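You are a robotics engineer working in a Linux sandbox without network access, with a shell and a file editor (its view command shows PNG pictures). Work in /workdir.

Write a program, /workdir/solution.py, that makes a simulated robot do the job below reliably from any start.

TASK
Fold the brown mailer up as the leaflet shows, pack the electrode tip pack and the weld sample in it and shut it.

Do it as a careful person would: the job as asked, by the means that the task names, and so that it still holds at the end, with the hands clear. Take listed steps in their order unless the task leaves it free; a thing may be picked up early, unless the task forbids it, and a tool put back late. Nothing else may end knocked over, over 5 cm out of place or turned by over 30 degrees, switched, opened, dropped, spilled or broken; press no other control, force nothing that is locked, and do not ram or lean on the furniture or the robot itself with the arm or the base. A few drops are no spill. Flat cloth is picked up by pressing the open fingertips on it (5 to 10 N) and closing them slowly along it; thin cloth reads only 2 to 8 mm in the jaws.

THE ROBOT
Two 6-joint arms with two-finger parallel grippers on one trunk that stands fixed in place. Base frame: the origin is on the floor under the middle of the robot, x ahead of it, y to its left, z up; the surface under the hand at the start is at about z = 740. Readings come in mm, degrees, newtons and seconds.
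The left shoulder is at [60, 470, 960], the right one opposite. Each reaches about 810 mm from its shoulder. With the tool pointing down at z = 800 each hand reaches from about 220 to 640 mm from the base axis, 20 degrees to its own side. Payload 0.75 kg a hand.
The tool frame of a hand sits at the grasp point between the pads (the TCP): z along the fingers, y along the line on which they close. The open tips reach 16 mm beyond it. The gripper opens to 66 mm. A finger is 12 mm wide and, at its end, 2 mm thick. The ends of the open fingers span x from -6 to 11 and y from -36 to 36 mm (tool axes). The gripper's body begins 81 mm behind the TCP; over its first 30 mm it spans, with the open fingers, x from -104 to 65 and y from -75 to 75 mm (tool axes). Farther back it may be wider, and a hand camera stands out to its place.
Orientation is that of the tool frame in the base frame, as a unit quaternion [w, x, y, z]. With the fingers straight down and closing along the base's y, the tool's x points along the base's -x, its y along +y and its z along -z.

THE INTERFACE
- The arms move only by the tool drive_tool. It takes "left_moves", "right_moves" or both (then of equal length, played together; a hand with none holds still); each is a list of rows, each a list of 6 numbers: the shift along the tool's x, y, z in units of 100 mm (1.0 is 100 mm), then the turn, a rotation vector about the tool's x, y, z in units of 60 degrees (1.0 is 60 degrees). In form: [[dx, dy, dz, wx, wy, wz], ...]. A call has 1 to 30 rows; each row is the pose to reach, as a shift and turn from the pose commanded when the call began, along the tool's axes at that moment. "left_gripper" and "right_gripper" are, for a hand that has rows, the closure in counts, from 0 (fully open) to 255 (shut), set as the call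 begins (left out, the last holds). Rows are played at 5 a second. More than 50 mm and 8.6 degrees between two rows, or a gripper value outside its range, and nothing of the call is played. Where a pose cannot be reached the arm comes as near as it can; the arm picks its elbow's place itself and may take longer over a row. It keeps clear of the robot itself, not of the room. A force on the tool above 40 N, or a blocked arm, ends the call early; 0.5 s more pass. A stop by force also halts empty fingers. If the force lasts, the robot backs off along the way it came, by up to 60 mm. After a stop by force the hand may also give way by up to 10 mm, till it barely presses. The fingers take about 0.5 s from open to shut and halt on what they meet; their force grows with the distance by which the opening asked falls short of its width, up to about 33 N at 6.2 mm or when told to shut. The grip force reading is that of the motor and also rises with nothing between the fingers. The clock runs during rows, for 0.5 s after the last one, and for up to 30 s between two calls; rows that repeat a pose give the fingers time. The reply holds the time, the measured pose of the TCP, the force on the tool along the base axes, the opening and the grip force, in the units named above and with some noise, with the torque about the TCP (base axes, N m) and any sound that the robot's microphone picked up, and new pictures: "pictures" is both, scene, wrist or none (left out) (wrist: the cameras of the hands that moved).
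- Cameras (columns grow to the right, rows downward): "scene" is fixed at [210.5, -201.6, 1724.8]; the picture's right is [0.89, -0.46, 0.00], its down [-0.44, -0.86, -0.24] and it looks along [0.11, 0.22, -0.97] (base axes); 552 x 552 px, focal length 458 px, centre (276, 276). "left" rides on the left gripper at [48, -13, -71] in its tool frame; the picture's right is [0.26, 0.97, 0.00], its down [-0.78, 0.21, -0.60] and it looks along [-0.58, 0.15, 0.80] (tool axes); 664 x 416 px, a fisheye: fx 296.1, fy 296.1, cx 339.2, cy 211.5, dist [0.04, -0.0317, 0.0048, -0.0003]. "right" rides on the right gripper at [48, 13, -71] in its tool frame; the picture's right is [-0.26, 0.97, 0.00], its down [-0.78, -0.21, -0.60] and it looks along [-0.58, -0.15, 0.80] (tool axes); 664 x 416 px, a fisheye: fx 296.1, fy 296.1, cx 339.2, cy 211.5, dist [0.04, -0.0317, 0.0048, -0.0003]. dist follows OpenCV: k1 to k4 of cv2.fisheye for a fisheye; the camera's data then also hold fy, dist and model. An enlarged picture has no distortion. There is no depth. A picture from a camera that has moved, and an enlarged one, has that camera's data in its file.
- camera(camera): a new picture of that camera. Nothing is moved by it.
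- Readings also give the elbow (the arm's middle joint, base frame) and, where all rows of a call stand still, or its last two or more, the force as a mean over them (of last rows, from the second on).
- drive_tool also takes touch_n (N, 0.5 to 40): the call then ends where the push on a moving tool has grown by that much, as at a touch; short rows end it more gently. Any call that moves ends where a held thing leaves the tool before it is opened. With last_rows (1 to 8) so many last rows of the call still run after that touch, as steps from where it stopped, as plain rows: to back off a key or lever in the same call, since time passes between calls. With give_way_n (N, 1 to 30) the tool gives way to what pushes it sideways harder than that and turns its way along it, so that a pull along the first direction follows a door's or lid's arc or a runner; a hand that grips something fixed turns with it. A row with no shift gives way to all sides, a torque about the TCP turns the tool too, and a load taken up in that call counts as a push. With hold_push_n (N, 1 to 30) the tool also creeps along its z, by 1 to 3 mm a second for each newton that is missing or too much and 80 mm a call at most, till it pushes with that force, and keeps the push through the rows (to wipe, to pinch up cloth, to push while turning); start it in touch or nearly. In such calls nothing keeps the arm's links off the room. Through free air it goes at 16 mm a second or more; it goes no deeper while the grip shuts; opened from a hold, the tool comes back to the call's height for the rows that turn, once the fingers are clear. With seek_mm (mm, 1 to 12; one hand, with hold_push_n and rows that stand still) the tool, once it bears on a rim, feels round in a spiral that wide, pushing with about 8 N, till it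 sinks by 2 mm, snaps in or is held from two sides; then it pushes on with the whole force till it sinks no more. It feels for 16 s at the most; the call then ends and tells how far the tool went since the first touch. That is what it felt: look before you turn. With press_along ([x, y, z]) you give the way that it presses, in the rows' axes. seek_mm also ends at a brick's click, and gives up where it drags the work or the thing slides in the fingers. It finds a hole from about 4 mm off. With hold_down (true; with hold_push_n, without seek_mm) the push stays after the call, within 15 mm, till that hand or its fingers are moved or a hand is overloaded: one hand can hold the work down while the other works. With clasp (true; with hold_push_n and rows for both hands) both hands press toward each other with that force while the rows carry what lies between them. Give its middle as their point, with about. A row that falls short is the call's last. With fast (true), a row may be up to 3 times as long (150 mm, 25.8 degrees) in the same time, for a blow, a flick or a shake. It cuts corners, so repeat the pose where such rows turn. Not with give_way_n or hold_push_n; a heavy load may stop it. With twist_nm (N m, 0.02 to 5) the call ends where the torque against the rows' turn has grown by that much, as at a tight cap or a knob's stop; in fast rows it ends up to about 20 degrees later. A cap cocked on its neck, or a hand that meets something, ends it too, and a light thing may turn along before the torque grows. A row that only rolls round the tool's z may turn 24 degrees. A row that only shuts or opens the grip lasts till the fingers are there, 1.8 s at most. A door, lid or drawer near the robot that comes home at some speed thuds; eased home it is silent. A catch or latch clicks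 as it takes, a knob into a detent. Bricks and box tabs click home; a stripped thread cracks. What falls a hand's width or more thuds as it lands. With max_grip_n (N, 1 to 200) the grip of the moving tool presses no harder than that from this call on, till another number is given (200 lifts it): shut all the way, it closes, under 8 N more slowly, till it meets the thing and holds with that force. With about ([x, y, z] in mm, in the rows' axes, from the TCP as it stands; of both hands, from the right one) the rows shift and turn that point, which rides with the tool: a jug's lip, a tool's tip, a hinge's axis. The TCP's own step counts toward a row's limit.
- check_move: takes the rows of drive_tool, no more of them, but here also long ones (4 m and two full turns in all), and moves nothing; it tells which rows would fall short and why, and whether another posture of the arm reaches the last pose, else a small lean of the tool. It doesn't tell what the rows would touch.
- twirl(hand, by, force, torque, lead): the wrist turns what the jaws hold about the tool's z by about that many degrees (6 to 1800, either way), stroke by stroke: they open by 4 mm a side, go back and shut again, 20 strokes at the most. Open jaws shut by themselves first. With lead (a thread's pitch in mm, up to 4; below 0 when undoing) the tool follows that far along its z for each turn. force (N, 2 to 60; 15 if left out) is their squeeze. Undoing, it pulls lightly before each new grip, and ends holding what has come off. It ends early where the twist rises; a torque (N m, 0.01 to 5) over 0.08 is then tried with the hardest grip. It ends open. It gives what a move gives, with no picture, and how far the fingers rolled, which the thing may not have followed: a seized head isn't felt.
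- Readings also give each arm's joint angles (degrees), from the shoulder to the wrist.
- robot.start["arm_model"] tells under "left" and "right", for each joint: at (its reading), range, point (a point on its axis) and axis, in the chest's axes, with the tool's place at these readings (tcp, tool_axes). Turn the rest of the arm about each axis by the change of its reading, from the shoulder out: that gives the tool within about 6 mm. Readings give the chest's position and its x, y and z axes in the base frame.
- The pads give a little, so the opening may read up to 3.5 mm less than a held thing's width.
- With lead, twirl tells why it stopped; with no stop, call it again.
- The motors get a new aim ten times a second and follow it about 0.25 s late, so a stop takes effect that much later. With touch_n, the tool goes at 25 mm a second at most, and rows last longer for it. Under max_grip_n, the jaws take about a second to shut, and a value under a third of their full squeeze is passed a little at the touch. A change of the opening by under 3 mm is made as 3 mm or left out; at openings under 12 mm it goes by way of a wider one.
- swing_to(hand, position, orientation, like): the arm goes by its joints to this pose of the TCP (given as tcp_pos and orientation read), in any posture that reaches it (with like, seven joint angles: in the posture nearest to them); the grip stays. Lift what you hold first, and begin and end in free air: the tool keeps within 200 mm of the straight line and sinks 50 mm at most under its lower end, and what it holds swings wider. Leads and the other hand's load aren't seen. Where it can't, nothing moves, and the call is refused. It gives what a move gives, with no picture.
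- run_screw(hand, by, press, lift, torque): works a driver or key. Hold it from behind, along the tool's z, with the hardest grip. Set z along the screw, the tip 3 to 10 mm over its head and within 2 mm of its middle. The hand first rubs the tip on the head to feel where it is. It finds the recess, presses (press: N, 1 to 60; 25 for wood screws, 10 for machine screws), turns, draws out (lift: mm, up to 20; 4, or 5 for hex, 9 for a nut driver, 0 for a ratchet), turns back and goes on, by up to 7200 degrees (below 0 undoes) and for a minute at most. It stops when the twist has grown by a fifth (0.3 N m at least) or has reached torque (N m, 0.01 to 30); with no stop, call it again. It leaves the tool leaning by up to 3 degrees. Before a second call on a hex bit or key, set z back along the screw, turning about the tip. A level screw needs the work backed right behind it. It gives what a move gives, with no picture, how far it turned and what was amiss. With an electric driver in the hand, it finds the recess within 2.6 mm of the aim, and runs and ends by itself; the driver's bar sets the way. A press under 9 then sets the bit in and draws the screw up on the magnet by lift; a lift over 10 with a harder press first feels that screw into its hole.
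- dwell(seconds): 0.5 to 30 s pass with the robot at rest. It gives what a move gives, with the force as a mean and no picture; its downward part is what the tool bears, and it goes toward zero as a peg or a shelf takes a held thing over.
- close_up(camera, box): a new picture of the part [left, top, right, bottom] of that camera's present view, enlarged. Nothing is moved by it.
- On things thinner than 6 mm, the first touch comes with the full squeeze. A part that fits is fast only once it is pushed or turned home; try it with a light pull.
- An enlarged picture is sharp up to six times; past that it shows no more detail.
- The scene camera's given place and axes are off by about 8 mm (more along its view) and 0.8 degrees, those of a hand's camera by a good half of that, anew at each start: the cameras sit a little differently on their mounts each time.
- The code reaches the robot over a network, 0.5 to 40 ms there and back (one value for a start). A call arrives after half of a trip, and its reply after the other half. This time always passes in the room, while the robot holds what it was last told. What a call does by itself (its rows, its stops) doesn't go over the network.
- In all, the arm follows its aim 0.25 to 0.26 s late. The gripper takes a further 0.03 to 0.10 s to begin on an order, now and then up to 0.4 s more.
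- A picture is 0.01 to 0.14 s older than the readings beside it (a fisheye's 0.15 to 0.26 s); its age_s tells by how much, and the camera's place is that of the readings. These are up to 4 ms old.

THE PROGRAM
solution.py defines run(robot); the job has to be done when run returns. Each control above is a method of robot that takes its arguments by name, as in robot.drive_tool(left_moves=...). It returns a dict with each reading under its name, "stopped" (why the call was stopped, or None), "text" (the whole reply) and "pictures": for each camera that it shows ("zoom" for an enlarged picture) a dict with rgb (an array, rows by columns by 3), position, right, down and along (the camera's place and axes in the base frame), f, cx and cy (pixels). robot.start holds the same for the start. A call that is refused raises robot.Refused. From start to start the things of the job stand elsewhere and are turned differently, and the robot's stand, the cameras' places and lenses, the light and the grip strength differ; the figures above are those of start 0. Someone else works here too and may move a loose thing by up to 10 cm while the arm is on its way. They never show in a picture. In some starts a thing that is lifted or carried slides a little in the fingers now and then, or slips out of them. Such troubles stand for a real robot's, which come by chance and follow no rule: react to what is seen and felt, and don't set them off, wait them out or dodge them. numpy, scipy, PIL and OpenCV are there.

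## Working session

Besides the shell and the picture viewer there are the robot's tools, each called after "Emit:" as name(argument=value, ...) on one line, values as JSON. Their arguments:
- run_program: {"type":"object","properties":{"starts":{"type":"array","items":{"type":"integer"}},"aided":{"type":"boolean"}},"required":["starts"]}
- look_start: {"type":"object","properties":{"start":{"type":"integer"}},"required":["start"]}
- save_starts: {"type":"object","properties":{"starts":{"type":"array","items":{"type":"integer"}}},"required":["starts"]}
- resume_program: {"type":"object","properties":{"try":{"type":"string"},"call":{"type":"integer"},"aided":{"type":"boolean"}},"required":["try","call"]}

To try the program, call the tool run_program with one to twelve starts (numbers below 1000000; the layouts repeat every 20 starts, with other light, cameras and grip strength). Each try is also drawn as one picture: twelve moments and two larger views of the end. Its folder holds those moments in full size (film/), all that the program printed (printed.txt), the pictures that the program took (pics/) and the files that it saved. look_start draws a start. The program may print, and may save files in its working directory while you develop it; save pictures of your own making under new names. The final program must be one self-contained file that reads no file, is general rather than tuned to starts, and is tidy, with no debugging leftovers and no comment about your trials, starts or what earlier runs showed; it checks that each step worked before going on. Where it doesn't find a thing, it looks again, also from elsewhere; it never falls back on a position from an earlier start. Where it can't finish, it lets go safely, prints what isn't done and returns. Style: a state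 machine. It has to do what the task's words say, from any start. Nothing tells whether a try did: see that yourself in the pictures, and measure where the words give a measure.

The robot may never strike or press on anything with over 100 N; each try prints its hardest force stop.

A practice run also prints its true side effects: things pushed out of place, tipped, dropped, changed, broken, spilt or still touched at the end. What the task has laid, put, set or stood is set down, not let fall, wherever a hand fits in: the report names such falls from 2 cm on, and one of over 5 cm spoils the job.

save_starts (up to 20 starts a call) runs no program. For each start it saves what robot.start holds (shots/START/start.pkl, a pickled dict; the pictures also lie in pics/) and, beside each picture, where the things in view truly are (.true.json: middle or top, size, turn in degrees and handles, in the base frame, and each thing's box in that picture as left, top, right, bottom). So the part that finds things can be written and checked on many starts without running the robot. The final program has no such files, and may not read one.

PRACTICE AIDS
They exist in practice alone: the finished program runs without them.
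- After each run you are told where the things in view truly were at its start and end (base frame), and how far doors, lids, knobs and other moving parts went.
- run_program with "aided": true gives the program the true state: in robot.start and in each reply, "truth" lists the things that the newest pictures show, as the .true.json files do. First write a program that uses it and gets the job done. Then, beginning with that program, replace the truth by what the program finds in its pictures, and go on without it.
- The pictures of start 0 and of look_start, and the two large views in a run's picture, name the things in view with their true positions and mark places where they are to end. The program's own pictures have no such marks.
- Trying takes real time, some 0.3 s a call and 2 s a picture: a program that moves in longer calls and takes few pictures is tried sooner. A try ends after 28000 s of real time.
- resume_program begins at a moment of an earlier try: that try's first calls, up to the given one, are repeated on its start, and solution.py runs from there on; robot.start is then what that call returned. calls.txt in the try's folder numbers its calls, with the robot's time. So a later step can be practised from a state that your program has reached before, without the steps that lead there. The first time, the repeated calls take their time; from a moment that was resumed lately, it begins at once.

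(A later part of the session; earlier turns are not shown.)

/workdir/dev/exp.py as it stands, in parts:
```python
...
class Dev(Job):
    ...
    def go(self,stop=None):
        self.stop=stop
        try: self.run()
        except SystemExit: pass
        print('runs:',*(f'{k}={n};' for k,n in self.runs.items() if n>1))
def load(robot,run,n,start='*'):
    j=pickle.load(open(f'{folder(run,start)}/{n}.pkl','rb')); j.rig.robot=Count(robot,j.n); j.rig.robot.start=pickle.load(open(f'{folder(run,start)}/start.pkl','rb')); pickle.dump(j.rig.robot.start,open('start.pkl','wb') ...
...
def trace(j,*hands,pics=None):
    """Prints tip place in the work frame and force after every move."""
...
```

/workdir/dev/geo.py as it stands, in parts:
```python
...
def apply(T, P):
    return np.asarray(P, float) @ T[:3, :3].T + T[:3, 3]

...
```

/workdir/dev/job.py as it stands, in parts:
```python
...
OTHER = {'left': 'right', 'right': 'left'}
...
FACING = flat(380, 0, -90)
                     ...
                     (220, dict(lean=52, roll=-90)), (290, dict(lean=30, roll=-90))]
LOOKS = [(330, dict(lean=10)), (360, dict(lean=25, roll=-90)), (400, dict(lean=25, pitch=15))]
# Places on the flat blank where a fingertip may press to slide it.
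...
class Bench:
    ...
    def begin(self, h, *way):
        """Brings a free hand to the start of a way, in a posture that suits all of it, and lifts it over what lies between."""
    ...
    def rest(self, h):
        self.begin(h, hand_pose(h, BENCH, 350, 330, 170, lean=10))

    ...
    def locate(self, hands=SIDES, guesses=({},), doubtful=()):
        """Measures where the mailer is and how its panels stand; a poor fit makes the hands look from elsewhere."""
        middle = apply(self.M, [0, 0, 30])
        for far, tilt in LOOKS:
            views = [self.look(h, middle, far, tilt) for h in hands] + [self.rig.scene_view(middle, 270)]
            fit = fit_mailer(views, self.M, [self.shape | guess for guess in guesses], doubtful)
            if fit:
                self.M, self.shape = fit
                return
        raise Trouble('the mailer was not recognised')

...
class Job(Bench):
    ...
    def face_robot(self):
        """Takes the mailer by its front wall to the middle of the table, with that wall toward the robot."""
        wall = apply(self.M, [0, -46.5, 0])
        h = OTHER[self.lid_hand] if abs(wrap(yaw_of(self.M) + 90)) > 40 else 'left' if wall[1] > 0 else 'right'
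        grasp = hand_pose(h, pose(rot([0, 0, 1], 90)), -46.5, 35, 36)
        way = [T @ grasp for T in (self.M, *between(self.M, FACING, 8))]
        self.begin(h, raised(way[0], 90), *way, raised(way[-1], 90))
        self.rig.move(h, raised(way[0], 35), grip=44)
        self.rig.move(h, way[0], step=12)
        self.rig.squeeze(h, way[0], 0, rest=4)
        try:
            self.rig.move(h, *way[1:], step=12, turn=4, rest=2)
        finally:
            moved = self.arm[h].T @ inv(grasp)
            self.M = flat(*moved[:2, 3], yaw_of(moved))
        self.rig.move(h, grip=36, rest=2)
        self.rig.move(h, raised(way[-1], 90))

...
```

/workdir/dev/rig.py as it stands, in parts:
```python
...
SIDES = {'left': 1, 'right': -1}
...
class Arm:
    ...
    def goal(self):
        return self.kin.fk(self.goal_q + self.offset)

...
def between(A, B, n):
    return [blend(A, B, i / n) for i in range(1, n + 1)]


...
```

```bash
cd /workdir; cat dev/exp.py dev/dry.py; cat solution.py
```

```text
"""Development harness: checkpoints, truth, contact sheets."""
from job import *
import pickle,os,glob,cv2
np.set_printoptions(precision=1,suppress=True,linewidth=200)
def log(*a):
    with open('log.txt','a') as f: print(*a,file=f)
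class Count:
    def __init__(s,robot,n): s._r=robot; s.n=n; s.start=robot.start; s.Refused=robot.Refused; s.truth=None; s.t=0
    def __getattr__(s,k):
        f=getattr(s._r,k)
        def g(**a):
            s.n+=1; r=f(**a); s.truth=r.get('truth') or s.truth; s.t=r.get('time',s.t); s.reply=r
            odd=[l for l in r['text'].split('\n') if l.strip() and not l.startswith(('time','left_','right_','chest','truth','picture','stopped','left j','right j'))]
            if odd and k not in('camera','close_up'): log('  ?',s.n,*[l[:150] for l in odd[:3]])
            return r
        return g
PICS=[]
def sheet():
    rows=[[]]
    for im in PICS[-15:]:
        if sum(i.shape[1] for i in rows[-1])+im.shape[1]>1750: rows.append([])
        rows[-1].append(im)
    rows=[np.hstack(r) for r in rows]; W=max(r.shape[1] for r in rows)
    cv2.imwrite('/workdir/view/a.png',np.vstack([np.pad(r,((0,0),(0,W-r.shape[1]),(0,0))) for r in rows]))
SHORT={'front wall':'front','back wall':'back','tuck flap':'tuck','lid':'lid'}
for s,t in (('left','L'),('right','R')):
    for a,b in (('front ear','fear'),('back ear','bear'),('lid wing','wing'),('outer wall','outer'),('wall top','top'),('inner wall','inner')): SHORT[f'{s} {a}']=b+t
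def angles_of(tr): return {SHORT[t['name'][13:]]:t['now'] for t in tr or [] if 'now' in t}
def mailer_of(tr):
    m=[t for t in tr or [] if t['name']=='brown mailer']
    if not m: return None
    m=m[0]; c=np.array(m['centre']); yaw=m['yaw']; num=den=0; A=angles_of(tr)
    for t in tr:
        n=SHORT.get(t['name'][13:])
        if n and abs(m['tilt'])<1:
            F=panel_frames(A)
            if n[:-1] in('outer','top','inner') and all(abs(A.get(p+n[-1],99))<60 for p in ('outer',)) or n in('lid','tuck') and abs(A.get('back',99))<20:
                a={'L':180,'R':0}.get(n[-1],90); v=(np.array(t['centre'])-c)[:2]; w=v@v
                num+=w*wrap(np.degrees(np.arctan2(v[1],v[0]))-a-yaw); den+=w
    return flat(c[0],c[1],yaw+(np.clip(num/den,-.5,.5) if den else 0))
SEEN=[]
def _logged(f,kind):
    def g(self,*a,**k):
        v=f(self,*a,**k); rb=self.robot; r=rb.reply; h=a[0] if kind=='hand' else None
        pic=list(r['pictures'].values())[0]
        SEEN.append(dict(n=rb.n,h=h,pic=pic,T=v.T.copy(),slack=v.slack,truth=r.get('truth'),q=h and self.arm[h].q.copy())); del SEEN[:-12]
        return v
    return g
Rig.hand_view=_logged(Rig.hand_view,'hand'); Rig.scene_view=_logged(Rig.scene_view,'scene')
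def folder(run,start='*'): return glob.glob(f'/workdir/runs/{run:03d}_start{start}')[0]
def records(run,start='*',name='looks.pkl'):
    out=[]
    with open(folder(run,start)+'/'+name,'rb') as f:
        while f.peek(1): out.append(pickle.load(f))
    return out
def views_of(rec): return [View(s['pic'],s['T'],s['slack']) for s in rec['seen']]
def keep(**rec):
    if os.getcwd()!='/tmp/dry':
        with open('looks.pkl','ab') as o: pickle.dump(rec,o)
def fmt(T): return f'({T[0,3]:.0f},{T[1,3]:.0f},{yaw_of(T):.0f})'
class Dev(Job):
    stop=None
    def truth(self): return sum((s['truth'] or [] for s in SEEN),[])
    def snap(self,tag,cam='scene',size=190,at=(0,10,50)):
        rb=self.rig.robot; keepn=SEEN[:]
        v=self.rig.scene_view(apply(self.M,at),size) if cam=='scene' else View(rb.camera(camera=cam)['pictures'][cam],np.eye(4),0); SEEN[:]=keepn
        log(f'[{rb.n}] {tag}',*(f'{n}={a:.0f}' for n,a in sorted(angles_of(rb.truth).items()) if abs(a)>1.5))
        im=(255*(v.rgb[...,::-1]/255.)**.75).astype(np.uint8); im=cv2.resize(im,(int(im.shape[1]*350/im.shape[0]),350),interpolation=cv2.INTER_AREA)
        cv2.putText(im,tag,(5,18),0,.6,(0,255,255),2); PICS.append(im); sheet()
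    def calibrate(self):
        super().calibrate(); Mt=mailer_of(self.truth())
        self.gauge=self.M@inv(Mt) if Mt is not None else np.eye(4); log('gauge',fmt(self.M),self.gauge[:2,3],*(a.offset for a in self.arm.values()))
    def locate(self,hands=SIDES,guesses=({},),doubtful=()):
        SEEN.clear(); M0,s0=self.M,self.shape.copy(); ok=False
        try: super().locate(hands,guesses,doubtful); ok=True
        finally:
            tr=self.truth(); Mt=mailer_of(tr); A=angles_of(tr); err=''
            keep(kind='locate',seen=SEEN[:],M0=M0,s0=s0,guesses=guesses,doubtful=doubtful,M=self.M,shape=self.shape.copy(),gauge=self.gauge,ok=ok)
            if Mt is not None: Mt=self.gauge@Mt; err=f'err {(self.M-Mt)[:2,3]} {wrap(yaw_of(self.M)-yaw_of(Mt)):.1f}'
            log(f'   see[{self.rig.robot.n}]',len(SEEN),fmt(self.M),err,*(f'{n}={a:.0f}/{A[n]:.0f}' if n in A else f'{n}={a:.0f}' for n,a in self.shape.items() if n in doubtful or abs(a-A.get(n,a))>5))
    def items_err(self,tag):
        tr={t['name']:t for t in self.truth()}; out=[]
        for n,T in self.items.items():
            if n in tr: Tt=self.gauge@flat(*tr[n]['centre'][:2],tr[n]['yaw']); out.append(f'{n[:4]} {fmt(T)} err {(T-Tt)[:2,3]} {wrap(yaw_of(T)-yaw_of(Tt),180):.0f}')
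            else: out.append(f'{n[:4]} {fmt(T)}')
        log('  ',tag,*out)
    def survey(self,names):
        SEEN.clear()
        try: super().survey(names)
        finally: keep(kind='survey',seen=SEEN[:],M=self.M,shape=self.shape.copy(),gauge=self.gauge); self.items_err('survey')
    def pick(self,h,name,grasps):
        SEEN.clear(); was=self.items[name]; A=None
        try: A,r=super().pick(h,name,grasps); return A,r
        finally:
            keep(kind='pick',seen=SEEN[:],M=self.M,shape=self.shape.copy(),gauge=self.gauge,item=was,name=name)
            t=[t for t in self.truth() if t['name']==name]
            log('   pick',name[:4],len(SEEN)//2,f'o{self.arm[h].opening:.1f}',t and A is not None and apply(A,[0,0,TIP])[:2]-apply(self.gauge,t[-1]['centre'])[:2])
    def hold_front(self,h,*a):
        super().hold_front(h,*a); log(f'   hold {h} o{self.arm[h].opening:.1f} g{self.rig.robot.reply[h+"_grip_force"]:.0f} lag',np.array(self.lag(h)))
    def hold_flat(self,h,*a,**k):
        super().hold_flat(h,*a,**k); log(f'   flat {h} lag',np.array(self.lag(h)),self.arm[h].force)
    def attempt(self,aim,action):
        def act():
            try: action()
            except Trouble as t: log('   TROUBLE',self.rig.robot.n,t); raise
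        super().attempt(aim,act)
    def step(self,state):
        rb=self.rig.robot
        if self.stop and self.stop in state.aim: raise SystemExit
        self.n=rb.n; self.rig.robot=None; pickle.dump(self,open(f'{rb.n}.pkl','wb')); self.rig.robot=rb
        log(f'[{rb.n} {rb.t:.0f}s] {state.aim}'); super().step(state)
    def go(self,stop=None):
        self.stop=stop
        try: self.run()
        except SystemExit: pass
        print('runs:',*(f'{k}={n};' for k,n in self.runs.items() if n>1))
def load(robot,run,n,start='*'):
    j=pickle.load(open(f'{folder(run,start)}/{n}.pkl','rb')); j.rig.robot=Count(robot,j.n); j.rig.robot.start=pickle.load(open(f'{folder(run,start)}/start.pkl','rb')); pickle.dump(j.rig.robot.start,open('start.pkl','wb')); return j
def fresh(robot):
    pickle.dump(dict(robot.start),open('start.pkl','wb')); return Dev(Count(robot,0))
def trace(j,*hands,pics=None):
    """Prints tip place in the work frame and force after every move."""
    op=Rig.play
    def play(self,goals,**k):
        try: return op(self,goals,**k)
        finally:
            F=inv(j.M@pose(rot([0,0,1],-90*round(yaw_of(j.M)/90)))); out=[]
            for h in hands:
                a=self.arm[h]; p=apply(F@a.T,[0,0,TIP]); out.append(f"{h[0]} {p.round().astype(int)} e{(p-apply(F@a.goal,[0,0,TIP])).round().astype(int)} F{a.force.round().astype(int)} o{a.opening:.0f}")
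            log(self.robot.n,*out)
            if pics and self.robot.n>=pics[0] and any(h in goals for h in pics[1]):
                for c in pics[2]: j.snap(str(self.robot.n),*c)
    Rig.play=play
"""Runs solution.py against ideal arms without physics and reports reach and clearances: python3 dry.py [start]"""
import sys,pickle,runpy,os,json,inspect
sys.path.insert(0,'/workdir/dev')
from exp import *
import exp
from scipy.spatial import cKDTree
n=int(sys.argv[1]) if len(sys.argv)>1 else 1
def box(x,y,d,s=9):
    g=[np.linspace(a,b,max(2,int(abs(b-a)/s)+1)) for a,b in (x,y,d)]; P=np.stack(np.meshgrid(*g,indexing='ij'),-1)
    m=np.ones(P.shape[:3],bool); m[1:-1,1:-1,1:-1]=0; return P[m]
def hand(h,op):
    k=SIDES[h]; F=[]
    for d in range(0,90,6):
        for x in np.linspace(ramp(d,0,-6,50,-24,66,-30,75,-22),ramp(d,0,6,50,21,66,30,75,16),5):
            for y in (ramp(d,0,0,68,6.5),ramp(d,0,2.5,50,23,70,26)): F+=[(x,op/2+y,d),(x,-op/2-y,d)]
    d4=np.array([(-118+a*.9+b*.42,y,137+a*.42-b*.9) for a in np.linspace(0,45,6) for b in np.linspace(0,28,4) for y in np.linspace(-24,24,5)])
    parts={'finger':np.array(F),'rail':np.r_[box((-24,16),(-76,76),(89,116)),box((16,28),(-76,76),(106,116))],'cam':np.r_[box((44,62),(-13*k-10,-13*k+10),(87,111)),box((16,44),(-13*k-4,-13*k+4),(98,106))],
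           'd405':np.r_[d4,box((-70,-39),(-12,12),(128,150))],'wrist':np.r_[box((-39,8),(-18,18),(116,150)),box((-42,25),(-32,32),(150,235),14)]}
    return {n:np.c_[P[:,:2],TIP-P[:,2]] for n,P in parts.items()}
def panel_points():
    out={}
    for n,(_,_,_,poly) in PANELS.items():
        c=np.array(poly,'f4'); lo,hi=c.min(0),c.max(0)
        G=[(x,y) for x in np.linspace(lo[0],hi[0],int((hi[0]-lo[0])/3)+2) for y in np.linspace(lo[1],hi[1],int((hi[1]-lo[1])/3)+2) if cv2.pointPolygonTest(c,(float(x),float(y)),True)>-.5]
        out[n]=cKDTree(np.c_[G,np.full(len(G),CARD/2)])
    return out
PP=panel_points()
class Mock:
    class Refused(Exception): pass
    def __init__(s):
        s.start=pickle.load(open(f'/workdir/shots/{n}/start.pkl','rb')); s.start['truth']=json.load(open(f'/workdir/shots/{n}/pics/000_scene.true.json'))['things']
        s.t=0; s.op={h:66 for h in SIDES}; s.want={}; s.goals={}; s.both=False
    def rep(s):
        r=dict(s.start); r['pictures']=dict(r['pictures'],zoom=r['pictures']['scene']); r['time']=s.t; r['text']='heard: click'
        for h in SIDES:
            a=J.arm[h]; q=s.want.get(h,a.q); T=a.kin.fk(q)
            r[h+'_tcp_pos']=T[:3,3].tolist(); r[h+'_orientation']=Rot.from_matrix(T[:3,:3]).as_quat(scalar_first=True).tolist(); r[h+'_joint angles']=np.insert(q,2,0).tolist(); r[h+'_opening']=s.op[h]
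        return r
    def drive_tool(s,**k):
        s.both='left_moves' in k and 'right_moves' in k
        for h in SIDES:
            if h+'_moves' in k:
                Ts=[np.eye(4)]+[pose(from_rotvec(np.array(r[3:])*60),np.array(r[:3])*100) for r in k[h+'_moves']]
                for A,B in zip(Ts,Ts[1:]):
                    d,a=gap(A,B)
                    if d>50 or a>8.6: print('! ROW TOO LONG',where(),h,d,a)
                n_=len(Ts)
                if h+'_gripper' in k: s.op[h]=66*(1-k[h+'_gripper']/255)
                clearance(h,s.goals[h],s.op[h])
        s.t+=n_*.2+.3
        return s.rep()
    def swing_to(s,hand,like,**k):
        a=J.arm[hand]; q=np.array(like)[Kin.USED]+a.sag; s.t+=1+np.abs(q-a.q).max()/60
        clearance(hand,list(np.linspace(a.q,q,int(np.abs(q-a.q).max()/6)+2)),s.op[hand],'~'); s.want[hand]=q; return s.rep()
    def camera(s,**k): return s.rep()
    close_up=camera
    def dwell(s,seconds): s.t+=seconds; return s.rep()
def where():
    st=[f.function+str(f.frame.f_locals.get('flap','')) for f in inspect.stack(0) if f.filename.endswith(('job.py','solution.py')) and f.function not in('<lambda>','run','begin','step','attempt')]
    return '/'.join(st[::-1][:2])
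LOG={}
def clearance(h,goals,op,mark=''):
    a=J.arm[h]; w=where()+' '+h[0]; L=LOG.setdefault(w,{}); o=OTHER[h]
    other=cKDTree(np.vstack(list(hand(o,m.op[o]).values())))
    FR={n:inv(J.M@T) for n,T in panel_frames(J.shape).items() if abs(T[2,2])<.98} if J.M is not None else {}
    def note(k,d,lim):
        if d<lim: L[mark+k]=min(L.get(mark+k,99),d)
    for i,q in enumerate(goals):
        To=inv(J.arm[o].kin.fk(m.goals[o][i]+J.arm[o].offset) if m.both and not mark else J.arm[o].goal)
        T=a.kin.fk(q+a.offset); note('J5',abs(q[4]),16 if not mark else -1)
        for p,P in hand(h,op).items():
            P=apply(T,P)
            if p!='finger' or mark: note(p+'-table',P[:,2].min()-740,25 if mark else 18)
            note(p+'-plate',np.linalg.norm(np.c_[np.maximum(P[:,0]-185,0),np.maximum(P[:,2]-825,0)],axis=1).min(),30)
            note(p+'-easel',(600+.45*(P[:,2]-740)-P[:,0]).min(),15); note('hands',other.query(apply(To,P),distance_upper_bound=50)[0].min(),40)
            for nm,F in FR.items():
                if p!='finger' or mark or nm[:4] in('wing','lid','tuck'): note(p+'-'+nm,PP[nm].query(apply(F,P),distance_upper_bound=20)[0].min(),12)
m=Mock(); J=None
oc=Arm.commands
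def cm(self,qs): m.want[self.side]=qs[-1]; m.goals[self.side]=qs; return oc(self,qs)
Arm.commands=cm
import job
TR=m.start['truth']
def cal(self):
    self.M=mailer_of(TR); self.gauge=np.eye(4); self.lid_hand='left' if abs(yaw_of(self.M))<=95 else 'right'
    for h in SIDES: self.rest(h)
Dev.calibrate=cal
job.fit_mailer=lambda views,M,shapes,d:(M,dict(shapes[0]))
ITEMS=[flat(*t['centre'][:2],t['yaw']) for n_ in (PACK,WELD) for t in TR if t['name']==n_]
def si(views,around,reach,taken):
    if reach<150: return 1,around@flat(0,0,90,0)
    return next(((1,T) for T in ITEMS if np.linalg.norm(taken[:,:2]-T[:2,3],axis=1).min()>10),(0,around))
job.search_item=si; job.orange_share=lambda v,T:-T[1,3]
Dev.check_grip=lambda *a:None
def step(self,state):
    global J; J=self; t=m.t; Job.step(self,state)
    if self.runs[state.aim]>1: print('! again',state.aim)
Dev.step=step; exp.log=lambda *a:None
def attempt(self,aim,action):
    try: action()
    except Trouble as t: print('! TROUBLE',aim,t)
Dev.attempt=attempt
os.makedirs('/tmp/dry',exist_ok=True); os.chdir('/tmp/dry')
import io,contextlib
buf=io.StringIO()
try:
    with contextlib.redirect_stdout(buf): runpy.run_path('/workdir/solution.py')['run'](m)
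finally:
    print(n,f'{m.t:.0f}s',*(l for l in buf.getvalue().split('\n') if l.startswith(('!','not'))))
    for w,L in LOG.items():
        if len(sys.argv)<3: L={k:d for k,d in L.items() if not k.startswith('finger-') and (k!='J5' or d<13) and (d<8 or k.endswith(('plate','easel','hands')) and d<20)}
        if L: print('  ',w+':',*(f'{k}={d:.0f}' for k,d in L.items()))
import sys; sys.path.insert(0,'/workdir/dev')
from exp import *
def run(robot):
    fresh(robot).go()
```

```bash
cd /workdir; sed -i 's/^LOOKS = \[(330, dict(lean=10))/LOOKS = [(320, dict(lean=20))/' dev/job.py; grep -n '^LOOKS' dev/job.py; (python3 dev/dry.py 1 > /tmp/d1.txt 2>&1 &  python3 dev/dry.py 7 > /tmp/d7.txt 2>&1; wait); cat /tmp/d1.txt /tmp/d7.txt
```

```text
23:LOOKS = [(320, dict(lean=20)), (360, dict(lean=25, roll=-90)), (400, dict(lean=25, pitch=15))]
1 621s
   locate/look l: ~hands=3
   raise_back l: cam-table=7 rail-tuck=7 cam-tuck=1
   face_robot r: d405-lid=2 d405-tuck=0 hands=2 wrist-lid=7 wrist-tuck=6
   lock_side/roll_side r: rail-innerR=1
   lock_side/roll_side l: rail-innerL=1
   fold_tuck r: rail-tuck=1 wrist-tuck=7
7 617s
   locate/look l: ~hands=2
   raise_back l: cam-table=7 rail-tuck=7 cam-tuck=1
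   face_robot r: d405-lid=2 d405-tuck=0 hands=2 wrist-lid=7 wrist-tuck=6
   lock_side/roll_side r: rail-innerR=1
   lock_side/roll_side l: rail-innerL=1
   fold_tuck r: rail-tuck=1 wrist-tuck=7
```

```bash
cd /workdir; python3 - <<'E'
import re
s=open('dev/job.py').read()
s=s.replace("""        middle = apply(self.M, [0, 0, 30])
        for far, tilt in LOOKS:
""","""        middle = apply(self.M, [0, 0, 30])
        hands = sorted(hands, key=lambda h: SIDES[h] * self.arm[h].goal[1, 3])
        for far, tilt in LOOKS:
""")
s=s.replace("""        way = [T @ grasp for T in (self.M, *between(self.M, FACING, 8))]
        self.begin(""","""        way = [T @ grasp for T in (self.M, *between(self.M, FACING, 8))]
        self.rest(OTHER[h])
        self.begin(""")
open('dev/job.py','w').write(s)
E
cat > /tmp/dryall.sh <<'E'
cd /workdir
printf '%s\n' "$@" | xargs -P 2 -I{} sh -c 'python3 dev/dry.py {} > /tmp/d{}.txt 2>&1'
for i in "$@"; do grep -v -e 'rail-inner[RL]=.$' -e 'fold_tuck r: rail-tuck=1 wrist-tuck=7$' -e 'raise_back .: cam-table=7 rail-tuck=7 cam-tuck=1$' /tmp/d$i.txt; done
E
time bash /tmp/dryall.sh $(seq 0 19)
```

```text
0 621s
   face_robot l: d405-lid=2 d405-tuck=0 wrist-lid=7 wrist-tuck=6
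1 624s
   face_robot r: d405-lid=2 d405-tuck=0 wrist-lid=7 wrist-tuck=6
2 621s
   face_robot r: d405-lid=2 d405-tuck=0 wrist-lid=7 wrist-tuck=6
3 622s
   face_robot r: d405-lid=2 d405-tuck=0 wrist-lid=7 wrist-tuck=6
4 623s
   park/pick r: rail-plate=13
   face_robot r: d405-lid=2 d405-tuck=0 wrist-lid=7 wrist-tuck=6
5 621s
   park/pick r: rail-plate=13
   face_robot r: d405-lid=2 d405-tuck=0 wrist-lid=7 wrist-tuck=6
6 622s
   face_robot r: d405-lid=2 d405-tuck=0 wrist-lid=7 wrist-tuck=6
7 619s
   face_robot r: d405-lid=2 d405-tuck=0 wrist-lid=7 wrist-tuck=6
8 620s
   face_robot l: d405-lid=2 d405-tuck=0 wrist-lid=7 wrist-tuck=6
9 622s
   face_robot r: d405-lid=2 d405-tuck=0 wrist-lid=7 wrist-tuck=6
10 624s
   face_robot l: d405-lid=2 d405-tuck=0 wrist-lid=7 wrist-tuck=6
11 624s
   face_robot l: d405-lid=2 d405-tuck=0 wrist-lid=7 wrist-tuck=6
12 622s
   face_robot r: d405-lid=2 d405-tuck=0 wrist-lid=7 wrist-tuck=6
13 626s
   face_robot l: d405-lid=2 d405-tuck=0 wrist-lid=7 wrist-tuck=6
14 623s
   face_robot r: d405-lid=2 d405-tuck=0 wrist-lid=7 wrist-tuck=6
15 623s
   face_robot l: d405-lid=2 d405-tuck=0 wrist-lid=7 wrist-tuck=6
16 620s
   face_robot l: d405-lid=2 d405-tuck=0 wrist-lid=7 wrist-tuck=6
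17 622s
   face_robot r: d405-lid=2 d405-tuck=0 wrist-lid=7 wrist-tuck=6
18 623s
   face_robot r: d405-lid=2 d405-tuck=0 wrist-lid=7 wrist-tuck=6
19 622s
   face_robot l: d405-lid=2 d405-tuck=0 wrist-lid=7 wrist-tuck=6
real	4m23.391s
user	8m35.007s
sys	0m4.957s
```

Emit:
run_program(starts=[1,4], aided=true)

```text
start 1: the program ran to its end; ended at 607 s after 483 calls; force stops 0; side effects: none; picture: runs/046_start1/film.png
truly, at the start (base frame, mm): brown mailer middle [335.0, -42.0, 741.0], turned -93.0 degrees; electrode tip pack middle [312.0, -290.0, 748.0], turned -22.0 degrees; brown mailer inside top [339.0, -42.0, 743.0], turned -93.0 degrees; weld sample middle [484.0, 195.0, 748.0], turned 118.0 degrees; brown mailer right back ear middle [404.0, -145.0, 741.0], turned to 0.0 degrees (shut 90.0, open 0.0); brown mailer right inner wall middle [327.0, -218.0, 741.0], turned to -0.0 degrees (shut 90.0, open 0.0); brown mailer right wall top middle [328.0, -187.0, 741.0], turned to -0.0 degrees (shut 90.0, open 0.0); brown mailer right lid wing middle [480.0, -142.0, 741.0], turned to 0.0 degrees (shut 90.0, open 0.0); brown mailer right outer wall middle [330.0, -154.0, 741.0], turned to -0.0 degrees (shut 90.0, open 0.0); brown mailer back wall middle [411.0, -45.0, 741.0], turned to -0.0 degrees (shut 90.0, open 0.0); brown mailer lid middle [484.0, -49.0, 741.0], turned to -0.0 degrees (shut 90.0, open 0.0); brown mailer right front ear middle [257.0, -138.0, 741.0], turned to -0.0 degrees (shut 90.0, open 0.0); brown mailer tuck flap middle [554.0, -52.0, 741.0], turned to -0.0 degrees (shut 90.0, open 0.0); brown mailer left front ear middle [266.0, 61.0, 741.0], turned to -0.0 degrees (shut 90.0, open 0.0); brown mailer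 left outer wall middle [340.0, 71.0, 741.0], turned to -0.0 degrees (shut 90.0, open 0.0); brown mailer left wall top middle [342.0, 103.0, 741.0], turned to -0.0 degrees (shut 90.0, open 0.0)
truly, at the end (base frame, mm): brown mailer middle [343.0, -286.0, 745.0], turned -1.0 degrees; electrode tip pack middle [406.0, -384.0, 748.0], turned -91.0 degrees; brown mailer inside top [343.0, -281.0, 747.0], turned -1.0 degrees; weld sample middle [399.0, 390.0, 748.0], turned 89.0 degrees; brown mailer front wall middle [342.0, -333.0, 778.0], turned to 82.5 degrees (shut 90.0, open 0.0); brown mailer right front ear middle [442.0, -334.0, 777.0], turned to 1.5 degrees (shut 90.0, open 0.0); brown mailer left front ear middle [242.0, -332.0, 777.0], turned to -0.8 degrees (shut 90.0, open 0.0); brown mailer right outer wall middle [455.0, -287.0, 745.0], turned to 0.1 degrees (shut 90.0, open 0.0); brown mailer back wall middle [344.0, -210.0, 742.0], turned to 4.6 degrees (shut 90.0, open 0.0); brown mailer left outer wall middle [230.0, -284.0, 745.0], turned to 0.1 degrees (shut 90.0, open 0.0); brown mailer right wall top middle [488.0, -288.0, 745.0], turned to -0.1 degrees (shut 90.0, open 0.0); brown mailer right back ear middle [444.0, -214.0, 742.0], turned to 1.2 degrees (shut 90.0, open 0.0); brown mailer left wall top middle [198.0, -283.0, 746.0], turned to -0.3 degrees (shut 90.0, open 0.0); brown mailer left back ear middle [244.0, -210.0, 742.0], turned to 0.2 degrees (shut 90.0, open 0.0); brown mailer right inner wall middle [519.0, -289.0, 746.0], turned to 0.2 degrees (shut 90.0, open 0.0); brown mailer left inner wall middle [167.0, -282.0, 745.0], turned to -0.5 degrees (shut 90.0, open 0.0)
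truly, parts that move: brown mailer right back ear turns from 90 (shut) to 0 (open) degrees: 0 at the start, 0 to 1.3 on the way, 1.2 at the end; brown mailer right inner wall turns from 90 (shut) to 0 (open) degrees: -0 at the start, -0 to 0.2 on the way, 0.2 at the end; brown mailer right wall top turns from 90 (shut) to 0 (open) degrees: -0 at the start, -0.1 to 0.6 on the way, -0.1 at the end; brown mailer right lid wing turns from 90 (shut) to 0 (open) degrees: 0 at the start, -1.5 to 0.6 on the way, 0.6 at the end; brown mailer right outer wall turns from 90 (shut) to 0 (open) degrees: -0 at the start, -0.1 to 1.6 on the way, 0.1 at the end; brown mailer back wall turns from 90 (shut) to 0 (open) degrees: -0 at the start, -0 to 7.6 on the way, 4.6 at the end; brown mailer lid turns from 90 (shut) to 0 (open) degrees: -0 at the start, -0 to 2 on the way, 0.2 at the end; brown mailer right front ear turns from 90 (shut) to 0 (open) degrees: -0 at the start, -10.3 to 1.5 on the way, 1.5 at the end
trying to put the electrode tip pack aside: a move was cut short: stopped in row 6 (right hand): the held thing left the tool; the commanded pose is now the measured one
trying to see the mailer: the mailer was not recognised
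trying to see the mailer: the mailer was not recognised
trying to fold the left ears: the mailer was not recognised
trying to see the mailer: the mailer was not recognised
trying to fold the left ears: the mailer was not recognised
trying to see the mailer: the mailer was not recognised
trying to fold the left ears: the mailer was not recognised
trying to see the mailer: the mailer was not recognised
trying to fold the left ears: the mailer was not recognised
trying to see the mailer: the mailer was not recognised
not done: could not fold the left ears, nor do what comes after it
runs: put the electrode tip pack aside=2; turn the blank sideways=3; fold the left ears=4;

start 4: the program ran to its end; ended at 349 s after 260 calls; force stops 0; side effects: none; picture: runs/046_start4/film.png
truly, at the start (base frame, mm): brown mailer middle [433.0, 127.0, 741.0], turned -34.0 degrees; electrode tip pack middle [249.0, -223.0, 748.0], turned -62.0 degrees; brown mailer inside top [435.0, 130.0, 743.0], turned -34.0 degrees; weld sample middle [353.0, 367.0, 748.0], turned 144.0 degrees; brown mailer left outer wall middle [340.0, 190.0, 741.0], turned to -0.0 degrees (shut 90.0, open 0.0); brown mailer left wall top middle [313.0, 208.0, 741.0], turned to -0.0 degrees (shut 90.0, open 0.0); brown mailer left back ear middle [392.0, 244.0, 741.0], turned to 0.0 degrees (shut 90.0, open 0.0); brown mailer left inner wall middle [287.0, 226.0, 741.0], turned to -0.0 degrees (shut 90.0, open 0.0); brown mailer left front ear middle [309.0, 122.0, 741.0], turned to -0.0 degrees (shut 90.0, open 0.0); brown mailer left lid wing middle [440.0, 302.0, 741.0], turned to 0.0 degrees (shut 90.0, open 0.0); brown mailer back wall middle [476.0, 190.0, 741.0], turned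 to -0.0 degrees (shut 90.0, open 0.0); brown mailer front wall middle [391.0, 65.0, 741.0], turned to 0.0 degrees (shut 90.0, open 0.0); brown mailer lid middle [517.0, 251.0, 741.0], turned to -0.0 degrees (shut 90.0, open 0.0); brown mailer right front ear middle [474.0, 10.0, 741.0], turned to -0.0 degrees (shut 90.0, open 0.0); brown mailer tuck flap middle [556.0, 309.0, 741.0], turned to -0.0 degrees (shut 90.0, open 0.0); brown mailer right back ear middle [557.0, 132.0, 741.0], turned to 0.0 degrees (shut 90.0, open 0.0)
truly, at the end (base frame, mm): brown mailer middle [347.0, -131.0, 741.0], turned -5.0 degrees; electrode tip pack middle [400.0, -384.0, 748.0], turned -90.0 degrees; brown mailer inside top [347.0, -127.0, 743.0], turned -5.0 degrees; weld sample middle [400.0, 388.0, 748.0], turned 90.0 degrees; brown mailer front wall middle [342.0, -185.0, 769.0], turned to 74.7 degrees (shut 90.0, open 0.0); brown mailer right front ear middle [441.0, -194.0, 768.0], turned to -1.4 degrees (shut 90.0, open 0.0); brown mailer left front ear middle [242.0, -176.0, 768.0], turned to -0.9 degrees (shut 90.0, open 0.0); brown mailer right outer wall middle [459.0, -141.0, 741.0], turned to -0.0 degrees (shut 90.0, open 0.0); brown mailer right wall top middle [491.0, -144.0, 742.0], turned to 0.2 degrees (shut 90.0, open 0.0); brown mailer left outer wall middle [234.0, -121.0, 742.0], turned to 0.3 degrees (shut 90.0, open 0.0); brown mailer back wall middle [352.0, -65.0, 763.0], turned to 48.2 degrees (shut 90.0, open 0.0); brown mailer right inner wall middle [522.0, -147.0, 742.0], turned to -0.3 degrees (shut 90.0, open 0.0); brown mailer tuck flap middle [360.0, 23.0, 876.0], turned to 1.2 degrees (shut 90.0, open 0.0); brown mailer left wall top middle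 [202.0, -118.0, 742.0], turned to -0.3 degrees (shut 90.0, open 0.0); brown mailer right back ear middle [452.0, -76.0, 762.0], turned to 1.3 degrees (shut 90.0, open 0.0); brown mailer lid middle [357.0, -19.0, 820.0], turned to 4.4 degrees (shut 90.0, open 0.0)
truly, parts that move: brown mailer left outer wall turns from 90 (shut) to 0 (open) degrees: -0 at the start, -0 to 0.9 on the way, 0.3 at the end; brown mailer left wall top turns from 90 (shut) to 0 (open) degrees: -0 at the start, -0.4 to -0 on the way, -0.3 at the end; brown mailer left back ear turns from 90 (shut) to 0 (open) degrees: 0 at the start, 0 to 0.3 on the way, 0.2 at the end; brown mailer left inner wall turns from 90 (shut) to 0 (open) degrees: -0 at the start, -0 to -0 on the way, 0 at the end; brown mailer left front ear turns from 90 (shut) to 0 (open) degrees: -0 at the start, -13.4 to 0.2 on the way, -0.9 at the end; brown mailer left lid wing turns from 90 (shut) to 0 (open) degrees: 0 at the start, 0 to 0.3 on the way, 0.2 at the end; brown mailer back wall turns from 90 (shut) to 0 (open) degrees: -0 at the start, -0.1 to 93.2 on the way, 48.2 at the end; brown mailer front wall turns from 90 (shut) to 0 (open) degrees: 0 at the start, -1.3 to 141.2 on the way, 74.7 at the end
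trying to raise the back wall: the left hand cannot follow the way from [396. 166. 860.]
trying to raise the back wall: the left hand cannot follow the way from [399. 168. 860.]
trying to raise the back wall: the left hand cannot follow the way from [403. 165. 860.]
not done: could not raise the back wall, nor do what comes after it
runs: turn the blank sideways=2; raise the back wall=4;
```

```bash
cd /workdir; cat runs/046_start1/log.txt | cut -c1-220; echo; cat runs/046_start4/log.txt | cut -c1-220
```

```text
[0 0s] calibrate the cameras
gauge (335,-43,-93) [0.5 0.7] [ 0.5  0.5 -0.6 -1.1  0.3  0.7] [-0.5  0.4 -0.3  0.2  1.1  3. ]
[63 76s] put the weld sample aside
   survey elec (314,-289,158) err [3.2 1.3] 0 weld (483,192,117) err [-2.5 -1.8] -1
   pick weld 1 o23.5 [ 0.  -0.5]
[87 104s] put the electrode tip pack aside
   pick elec 1 o49.4 [-2.1  1.3]
   TROUBLE 95 a move was cut short: stopped in row 6 (right hand): the held thing left the tool; the commanded pose is now the measured one
   see[107] 3 (335,-43,-93) err [-0.2  0.1] -0.0
[107 129s] put the electrode tip pack aside
   survey weld (398,390,90) err [-3.5  0.4] 1 elec (322,-296,152) err [ 3.2 -0.4] -1
   pick elec 1 o49.4 [-0.8 -0.4]
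   see[138] 3 (335,-43,-93) err [-0.2  0. ] -0.0
[138 162s] turn the blank sideways
   see[155] 3 (362,-48,-15) err [-0.4 -0.7] 0.1
[155 184s] turn the blank sideways
   see[172] 3 (357,-60,-9) err [-0.3 -0.6] 0.0
[172 204s] turn the blank sideways
   see[189] 3 (357,-61,-6) err [-1.  -0.4] -0.1
[189 224s] raise the front wall
   flat left lag [-1.6  0.8] [ 4.6 -3.4 16.3]
   see[196] 2 (359,-63,-6) err [-1.  -0.5] -0.1
   flat left lag [-0.9  0.9] [ 10.8 -12.9  11.9]
   flat left lag [0.  0.7] [ 8.2 -7.8  6.7]
   see[233] 3 (363,-58,-5) err [2.4 3.5] 0.0 front=82/83 back=-3/5
[233 300s] raise the back wall
   flat right lag [-1.2  1.5] [13.3  4.3  8.5]
   see[240] 2 (360,-62,-5) err [-0.2 -0.4] -0.0
   see[271] 9 (360,-62,-5) err [ 17.6 224.6] -3.9 back=81/5
   TROUBLE 271 the mailer was not recognised
[273 374s] turn the front to the robot
   see[303] 9 (379,1,-90) err [ 36.4 287.7] -89.1 back=81/5
   TROUBLE 303 the mailer was not recognised
[305 413s] fold the left ears
   hold right o0.0 g22 lag [ 5.  -5.7]
   see[322] 6 (379,1,-90) err [ 36.4 287.7] -89.1 back=81/5
   TROUBLE 322 the mailer was not recognised
   see[347] 9 (379,1,-90) err [ 36.4 287.7] -89.1 back=81/5 fearL=0/-1 bearL=3/0
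   TROUBLE 347 the mailer was not recognised
[349 461s] fold the left ears
   hold right o0.0 g22 lag [ 3.2 -4.4]
   see[366] 6 (379,1,-90) err [ 36.4 287.7] -89.1 back=81/5
   TROUBLE 366 the mailer was not recognised
   see[391] 9 (379,1,-90) err [ 36.4 287.7] -89.1 back=81/5 fearL=0/-1 bearL=3/0
   TROUBLE 391 the mailer was not recognised
[393 509s] fold the left ears
   hold right o0.0 g22 lag [ 3.5 -4.5]
   see[410] 6 (379,1,-90) err [ 36.4 287.7] -89.1 back=81/5
   TROUBLE 410 the mailer was not recognised
   see[435] 9 (379,1,-90) err [ 36.4 287.7] -89.1 back=81/5 fearL=0/-1 bearL=3/0
   TROUBLE 435 the mailer was not recognised
[437 556s] fold the left ears
   hold right o0.0 g20 lag [ 3.8 -3.9]
   see[454] 6 (379,1,-90) err [ 36.4 287.7] -89.1 back=81/5
   TROUBLE 454 the mailer was not recognised
   see[479] 9 (379,1,-90) err [ 36.4 287.7] -89.1 back=81/5 fearL=0/-1 bearL=3/0
   TROUBLE 479 the mailer was not recognised

[0 0s] calibrate the cameras
gauge (434,123,-34) [ 1.  -2.3] [ 0.2  0.2 -0.4  0.3 -0.2 -4.4] [ 1.1  0.4 -0.2 -4.  -0.   2.9]
[63 73s] put the weld sample aside
   survey elec (250,-224,118) err [0.4 1.9] 0 weld (351,366,149) err [-4.5  3.1] 5
   pick weld 1 o23.4 [-0.5  0.3]
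[87 99s] put the electrode tip pack aside
   pick elec 1 o49.4 [0.4 1.9]
   see[104] 3 (434,123,-34) err [-0.1 -0.2] -0.0
[104 120s] turn the blank sideways
   see[121] 3 (364,-50,-9) err [-0.2 -0.7] 0.1
[121 142s] turn the blank sideways
   see[138] 3 (358,-61,-4) err [-0.  -0.5] 0.1
[138 161s] raise the front wall
   flat left lag [-2.   2.7] [ 12.3 -10.5  10.5]
   see[145] 2 (359,-63,-4) err [-0.1 -0. ] 0.1
   flat left lag [-1.9  2.9] [ 5.  -4.6 21.1]
   flat left lag [-2.4  3. ] [10.2 -9.9 16.9]
   see[182] 3 (356,-57,-3) err [0.3 0.7] -0.2 front=88/84 back=-1/5
[182 236s] raise the back wall
   flat right lag [-1.   2.1] [11.6  3.3 13. ]
   see[189] 2 (356,-58,-3) err [ 0.5 -0.5] 0.2 back=-1/5
   see[206] 3 (357,-135,-1) err [ 0.6 -0.8] 0.1 back=50/49
[206 290s] raise the back wall
   flat right lag [-1.9  1.9] [ 4.4  2.  21.1]
   see[214] 2 (357,-135,-1) err [ 0.4 -0.5] 0.2
   TROUBLE 214 the left hand cannot follow the way from [396. 166. 860.]
   see[224] 3 (353,-133,-3) err [ 0.2 -0.4] -0.0 back=49/49
[224 310s] raise the back wall
   flat right lag [-2.4  2. ] [ 6.   1.2 19.7]
   see[231] 2 (353,-133,-3) err [ 0.3 -0.1] 0.0
   TROUBLE 231 the left hand cannot follow the way from [399. 168. 860.]
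   see[241] 3 (350,-134,-4) err [ 0.5 -0.5] 0.1 back=48/48
[241 327s] raise the back wall
   flat right lag [-1.4  1.9] [14.5  3.5 17.7]
   see[248] 2 (350,-134,-4) err [ 0.5 -0.3] 0.1
   TROUBLE 248 the left hand cannot follow the way from [403. 165. 860.]
   see[258] 3 (347,-135,-5) err [-0.3 -0.3] 0.0 back=48/48
```

View /workdir/runs/046_start1/film.png

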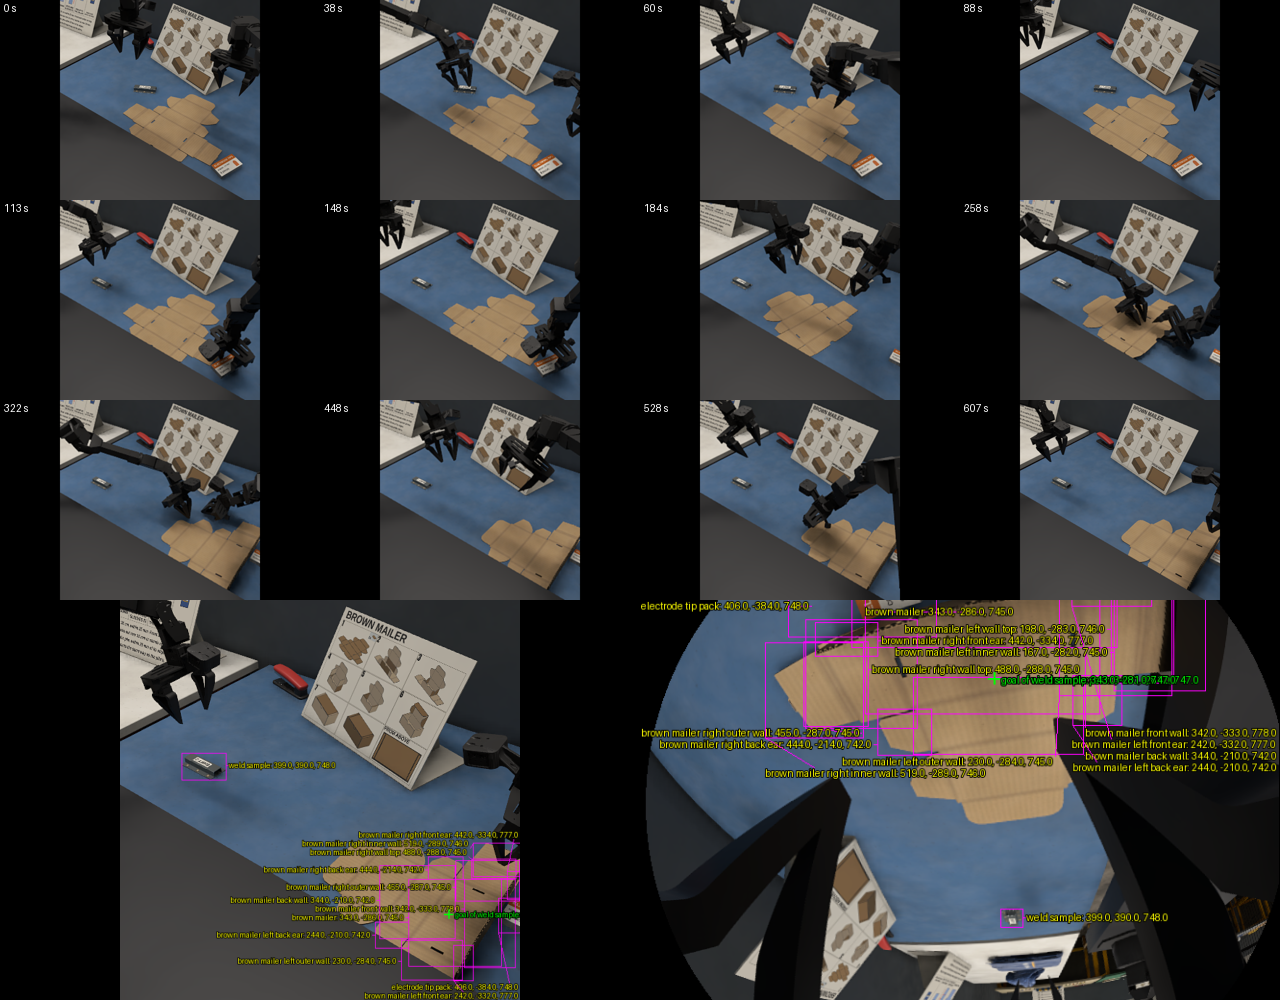

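```bash
cd /workdir; ls old old/dev_aided_ok; grep -n "def raise_front" -A48 old/dev_aided_ok/job.py; grep -n "def hold_flat" -A20 old/dev_aided_ok/job.py;  grep -n "def lift_edge" -A20 old/dev_aided_ok/job.py
```

```text
old:
__pycache__
an1.py
an2.py
an3.py
an4.py
an5.py
an6.py
dev_aided_ok
dry.py
exp.py
geo.py
maps.py
model.py
raw.py
rig.py
sil.py
vis0.py

old/dev_aided_ok:
__pycache__
after.py
cal1.pkl
dry.py
exp.py
geo.py
job.py
maps.py
model.py
plate.py
probe.py
reach.py
rig.py
sil.py
vis0.py
196:    def raise_front(self):
197-        h = OTHER[self.lid_hand]
198-        at = lambda v, z, finger: self.at(h, 28, v, z, 52, -90, finger=finger)
199-        arc = lambda a, r: at(*polar(46.5, CARD / 2, r, a, 3), 20)
200-        self.begin(h, at(150, 110, 33), at(96, 4, 33), arc(90, 40), arc(155, 40))
201-        self.rig.move(h, at(125, 25, 33), at(112, 4, 33), grip=OPEN)
202-        self.rig.move(h, at(92, 4, 33), step=8)
203-        tilt = [at(*polar(-46.5, 4, 136, a), 33) for a in range(0, 31, 6)]
204-        self.rig.move(h, *tilt[1:], *tilt[-2:0:-1], at(94, 4, 33), step=15)
205-        self.hold_flat(OTHER[h], 28, -8, near=True)
206-        self.rig.move(h, arc(10, 47), grip=40, step=6)
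207-        self.rig.move(h, *(arc(a, ramp(a, 10, 47, 45, 42)) for a in range(15, 96, 10)), *(arc(a, 44) for a in (75, 55, 35)), step=9)
208-        self.hold_flat(OTHER[h], 28, 30, near=True)
209-        self.rig.move(h, *(arc(a, 42) for a in range(48, 149, 10)), step=9, rest=3)
210-        self.rig.call('dwell', seconds=10)
211-        self.check('over')
212-        self.rig.move(h, *(arc(a, 42) for a in range(145, 60, -10)), at(130, 110, 20), step=14)
213-        self.let_go(OTHER[h])
214-        return 'raise_back'
215-
216-    def raise_back(self):
217-        h = self.lid_hand
218-        self.locate()
219-        self.hold_flat(OTHER[h], 139, 18, lean=51, turn=-14, grip=0)
220-        self.locate()
221-        at = lambda v, z, lean=50: self.at(h, ramp(v, 110, 55, 170, 32), v, z, lean)
222-        radius = lambda a: ramp(a, 5, 184, 15, 178, 20, 168, 25, 142, 30, 110, 35, 95, 45, 88, 130, 85, 150, 72)
223-        lean = lambda a: ramp(a, 5, 50, 10, 58, 20, 76, 25, 82, 30, 79, 45, 68, 90, 55, 160, 35)
224-        arc = lambda a: at(*polar(46.5, CARD / 2, radius(a), a, 6), lean(a))
225-        over = [arc(a) for a in range(5, 161, 5)]
226-        self.begin(h, at(290, 110), at(255, 10), *over)
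227-        self.rig.move(h, at(255, 10), grip=0)
228-        self.rig.move(h, *over, step=12, rest=3)
229-        self.rig.call('dwell', seconds=15)
230-        self.check('over')
231-        self.rig.move(h, *over[:9:-2], at(200, 150), step=14)
232-        self.let_go(OTHER[h])
233-        return 'turn_front'
234-
235-    def turn_front(self):
236-        h = OTHER[self.lid_hand]
237-        self.locate()
238-        goal = flat(WORK_X, 0, -90)
239-        grasp = hand_pose(h, pose(rot([0, 0, 1], 90)), -46.5, 35, 36)
240-        way = [T @ grasp for T in (self.M, *between(self.M, goal, 8))]
241-        self.begin(h, raised(way[0], 90), *way, raised(way[-1], 90))
242-        self.rig.move(h, raised(way[0], 35), grip=44)
243-        self.rig.move(h, way[0], step=12)
244-        self.rig.move(h, grip=0, rest=4)
63:    def hold_flat(self, h, u, v, lean=35, turn=0, grip=25, near=False):
64-        """Presses two fingertips on a panel that lies on the table."""
65-        at = lambda out, z: self.at(h, u, v + out, z, lean, turn=turn)
66-        self.exit[h] = [at(0, 12), at(0, 20) @ pose(None, [0, 0, -130])]
67-        if near:
68-            self.rig.press(0, h)
69-            self.rig.move(h, raised(self.arm[h].goal, 18), step=8)
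70-        else:
71-            self.begin(h, at(50, 120), at(0, 6), at(-75, 6) if turn == 0 else at(0, 60))
72-        self.rig.move(h, at(0, 60 if turn else 24), at(0, 18), grip=grip)
73-        self.rig.move(h, at(0, 6), step=4)
74-        self.rig.press(14, h, inward=3)
75-
76-    def hold_front(self, h, v=36, z=40, lean=35):
77-        """Pinches the front wall from above, which keeps it upright, and presses the mailer on the table."""
78-        grasp = self.at(h, -46.5, v, z, lean)
79-        self.exit[h] = [backed(grasp, 40), backed(grasp, 115)]
80-        self.begin(h, self.exit[h][1], grasp)
81-        self.rig.move(h, self.exit[h][0], grip=40)
82-        self.rig.move(h, grasp, step=12)
83-        self.rig.move(h, grip=0, rest=4)
98:    def lift_edge(self, h, u, edge, crease, angle):
99-        """Raises a panel off the table: a fingertip bears on its cut edge and takes it round the crease."""
100-        at = lambda v, z: self.at(h, u, v, z, 8, -90, finger=23)
101-        reach = edge - crease
102-        self.begin(h, at(edge + 8, 110), at(edge - 10, 0), at(crease + 30, 45), at(edge + 30, 110))
103-        self.rig.move(h, at(edge + 8, 10), grip=46)
104-        self.rig.move(h, at(edge + 8, -3), step=3)
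105-        floor = self.lag(h)[1] - 3
106-        self.rig.move(h, at(edge + 6, floor - 1), at(edge - 6, floor - 1), step=3, rest=1)
107-        crease += self.lag(h)[0] - 6
108-        self.rig.move(h, *(at(*polar(crease, floor - 1, reach - 6, a)) for a in (2, 4, 6)), step=3)
109-        self.rig.move(h, *(at(*polar(crease, floor - 1, reach - 6, a)) for a in range(8, angle + 1, 4)), step=6)
110-        self.rig.move(h, at(*polar(crease, 0, reach + 14, angle)), at(edge + 30, 110), step=14)
111-
112-    def slide(self, goal):
113-        """Slides the flat blank toward a goal under both hands, as far as they reach in one stroke."""
114-        path = [self.M, *between(self.M, goal, count(self.M, goal, 12, 5))]
115-        farthest = lambda T: apply(T, CORNERS)[:, 0].max()
116-        room = max(farthest(self.M), 585)
117-        path = [pose(None, [min(room - farthest(T), 0), 0, 0]) @ T for T in path]
118-        tracks = np.array([apply(T, SPOTS) for T in path]) - [0, 0, TABLE]
```

```bash
cd /workdir; cat > solution.py <<'E'
import sys; sys.path.insert(0,'/workdir/dev')
from exp import *
def run(robot):
    j=load(robot,46,189,1)
    trace(j,'left','right',pics=(199,['right'],[('scene',230,(0,40,20))]))
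    j.go(stop='raise the back')
E
```

```text
(no output)
```

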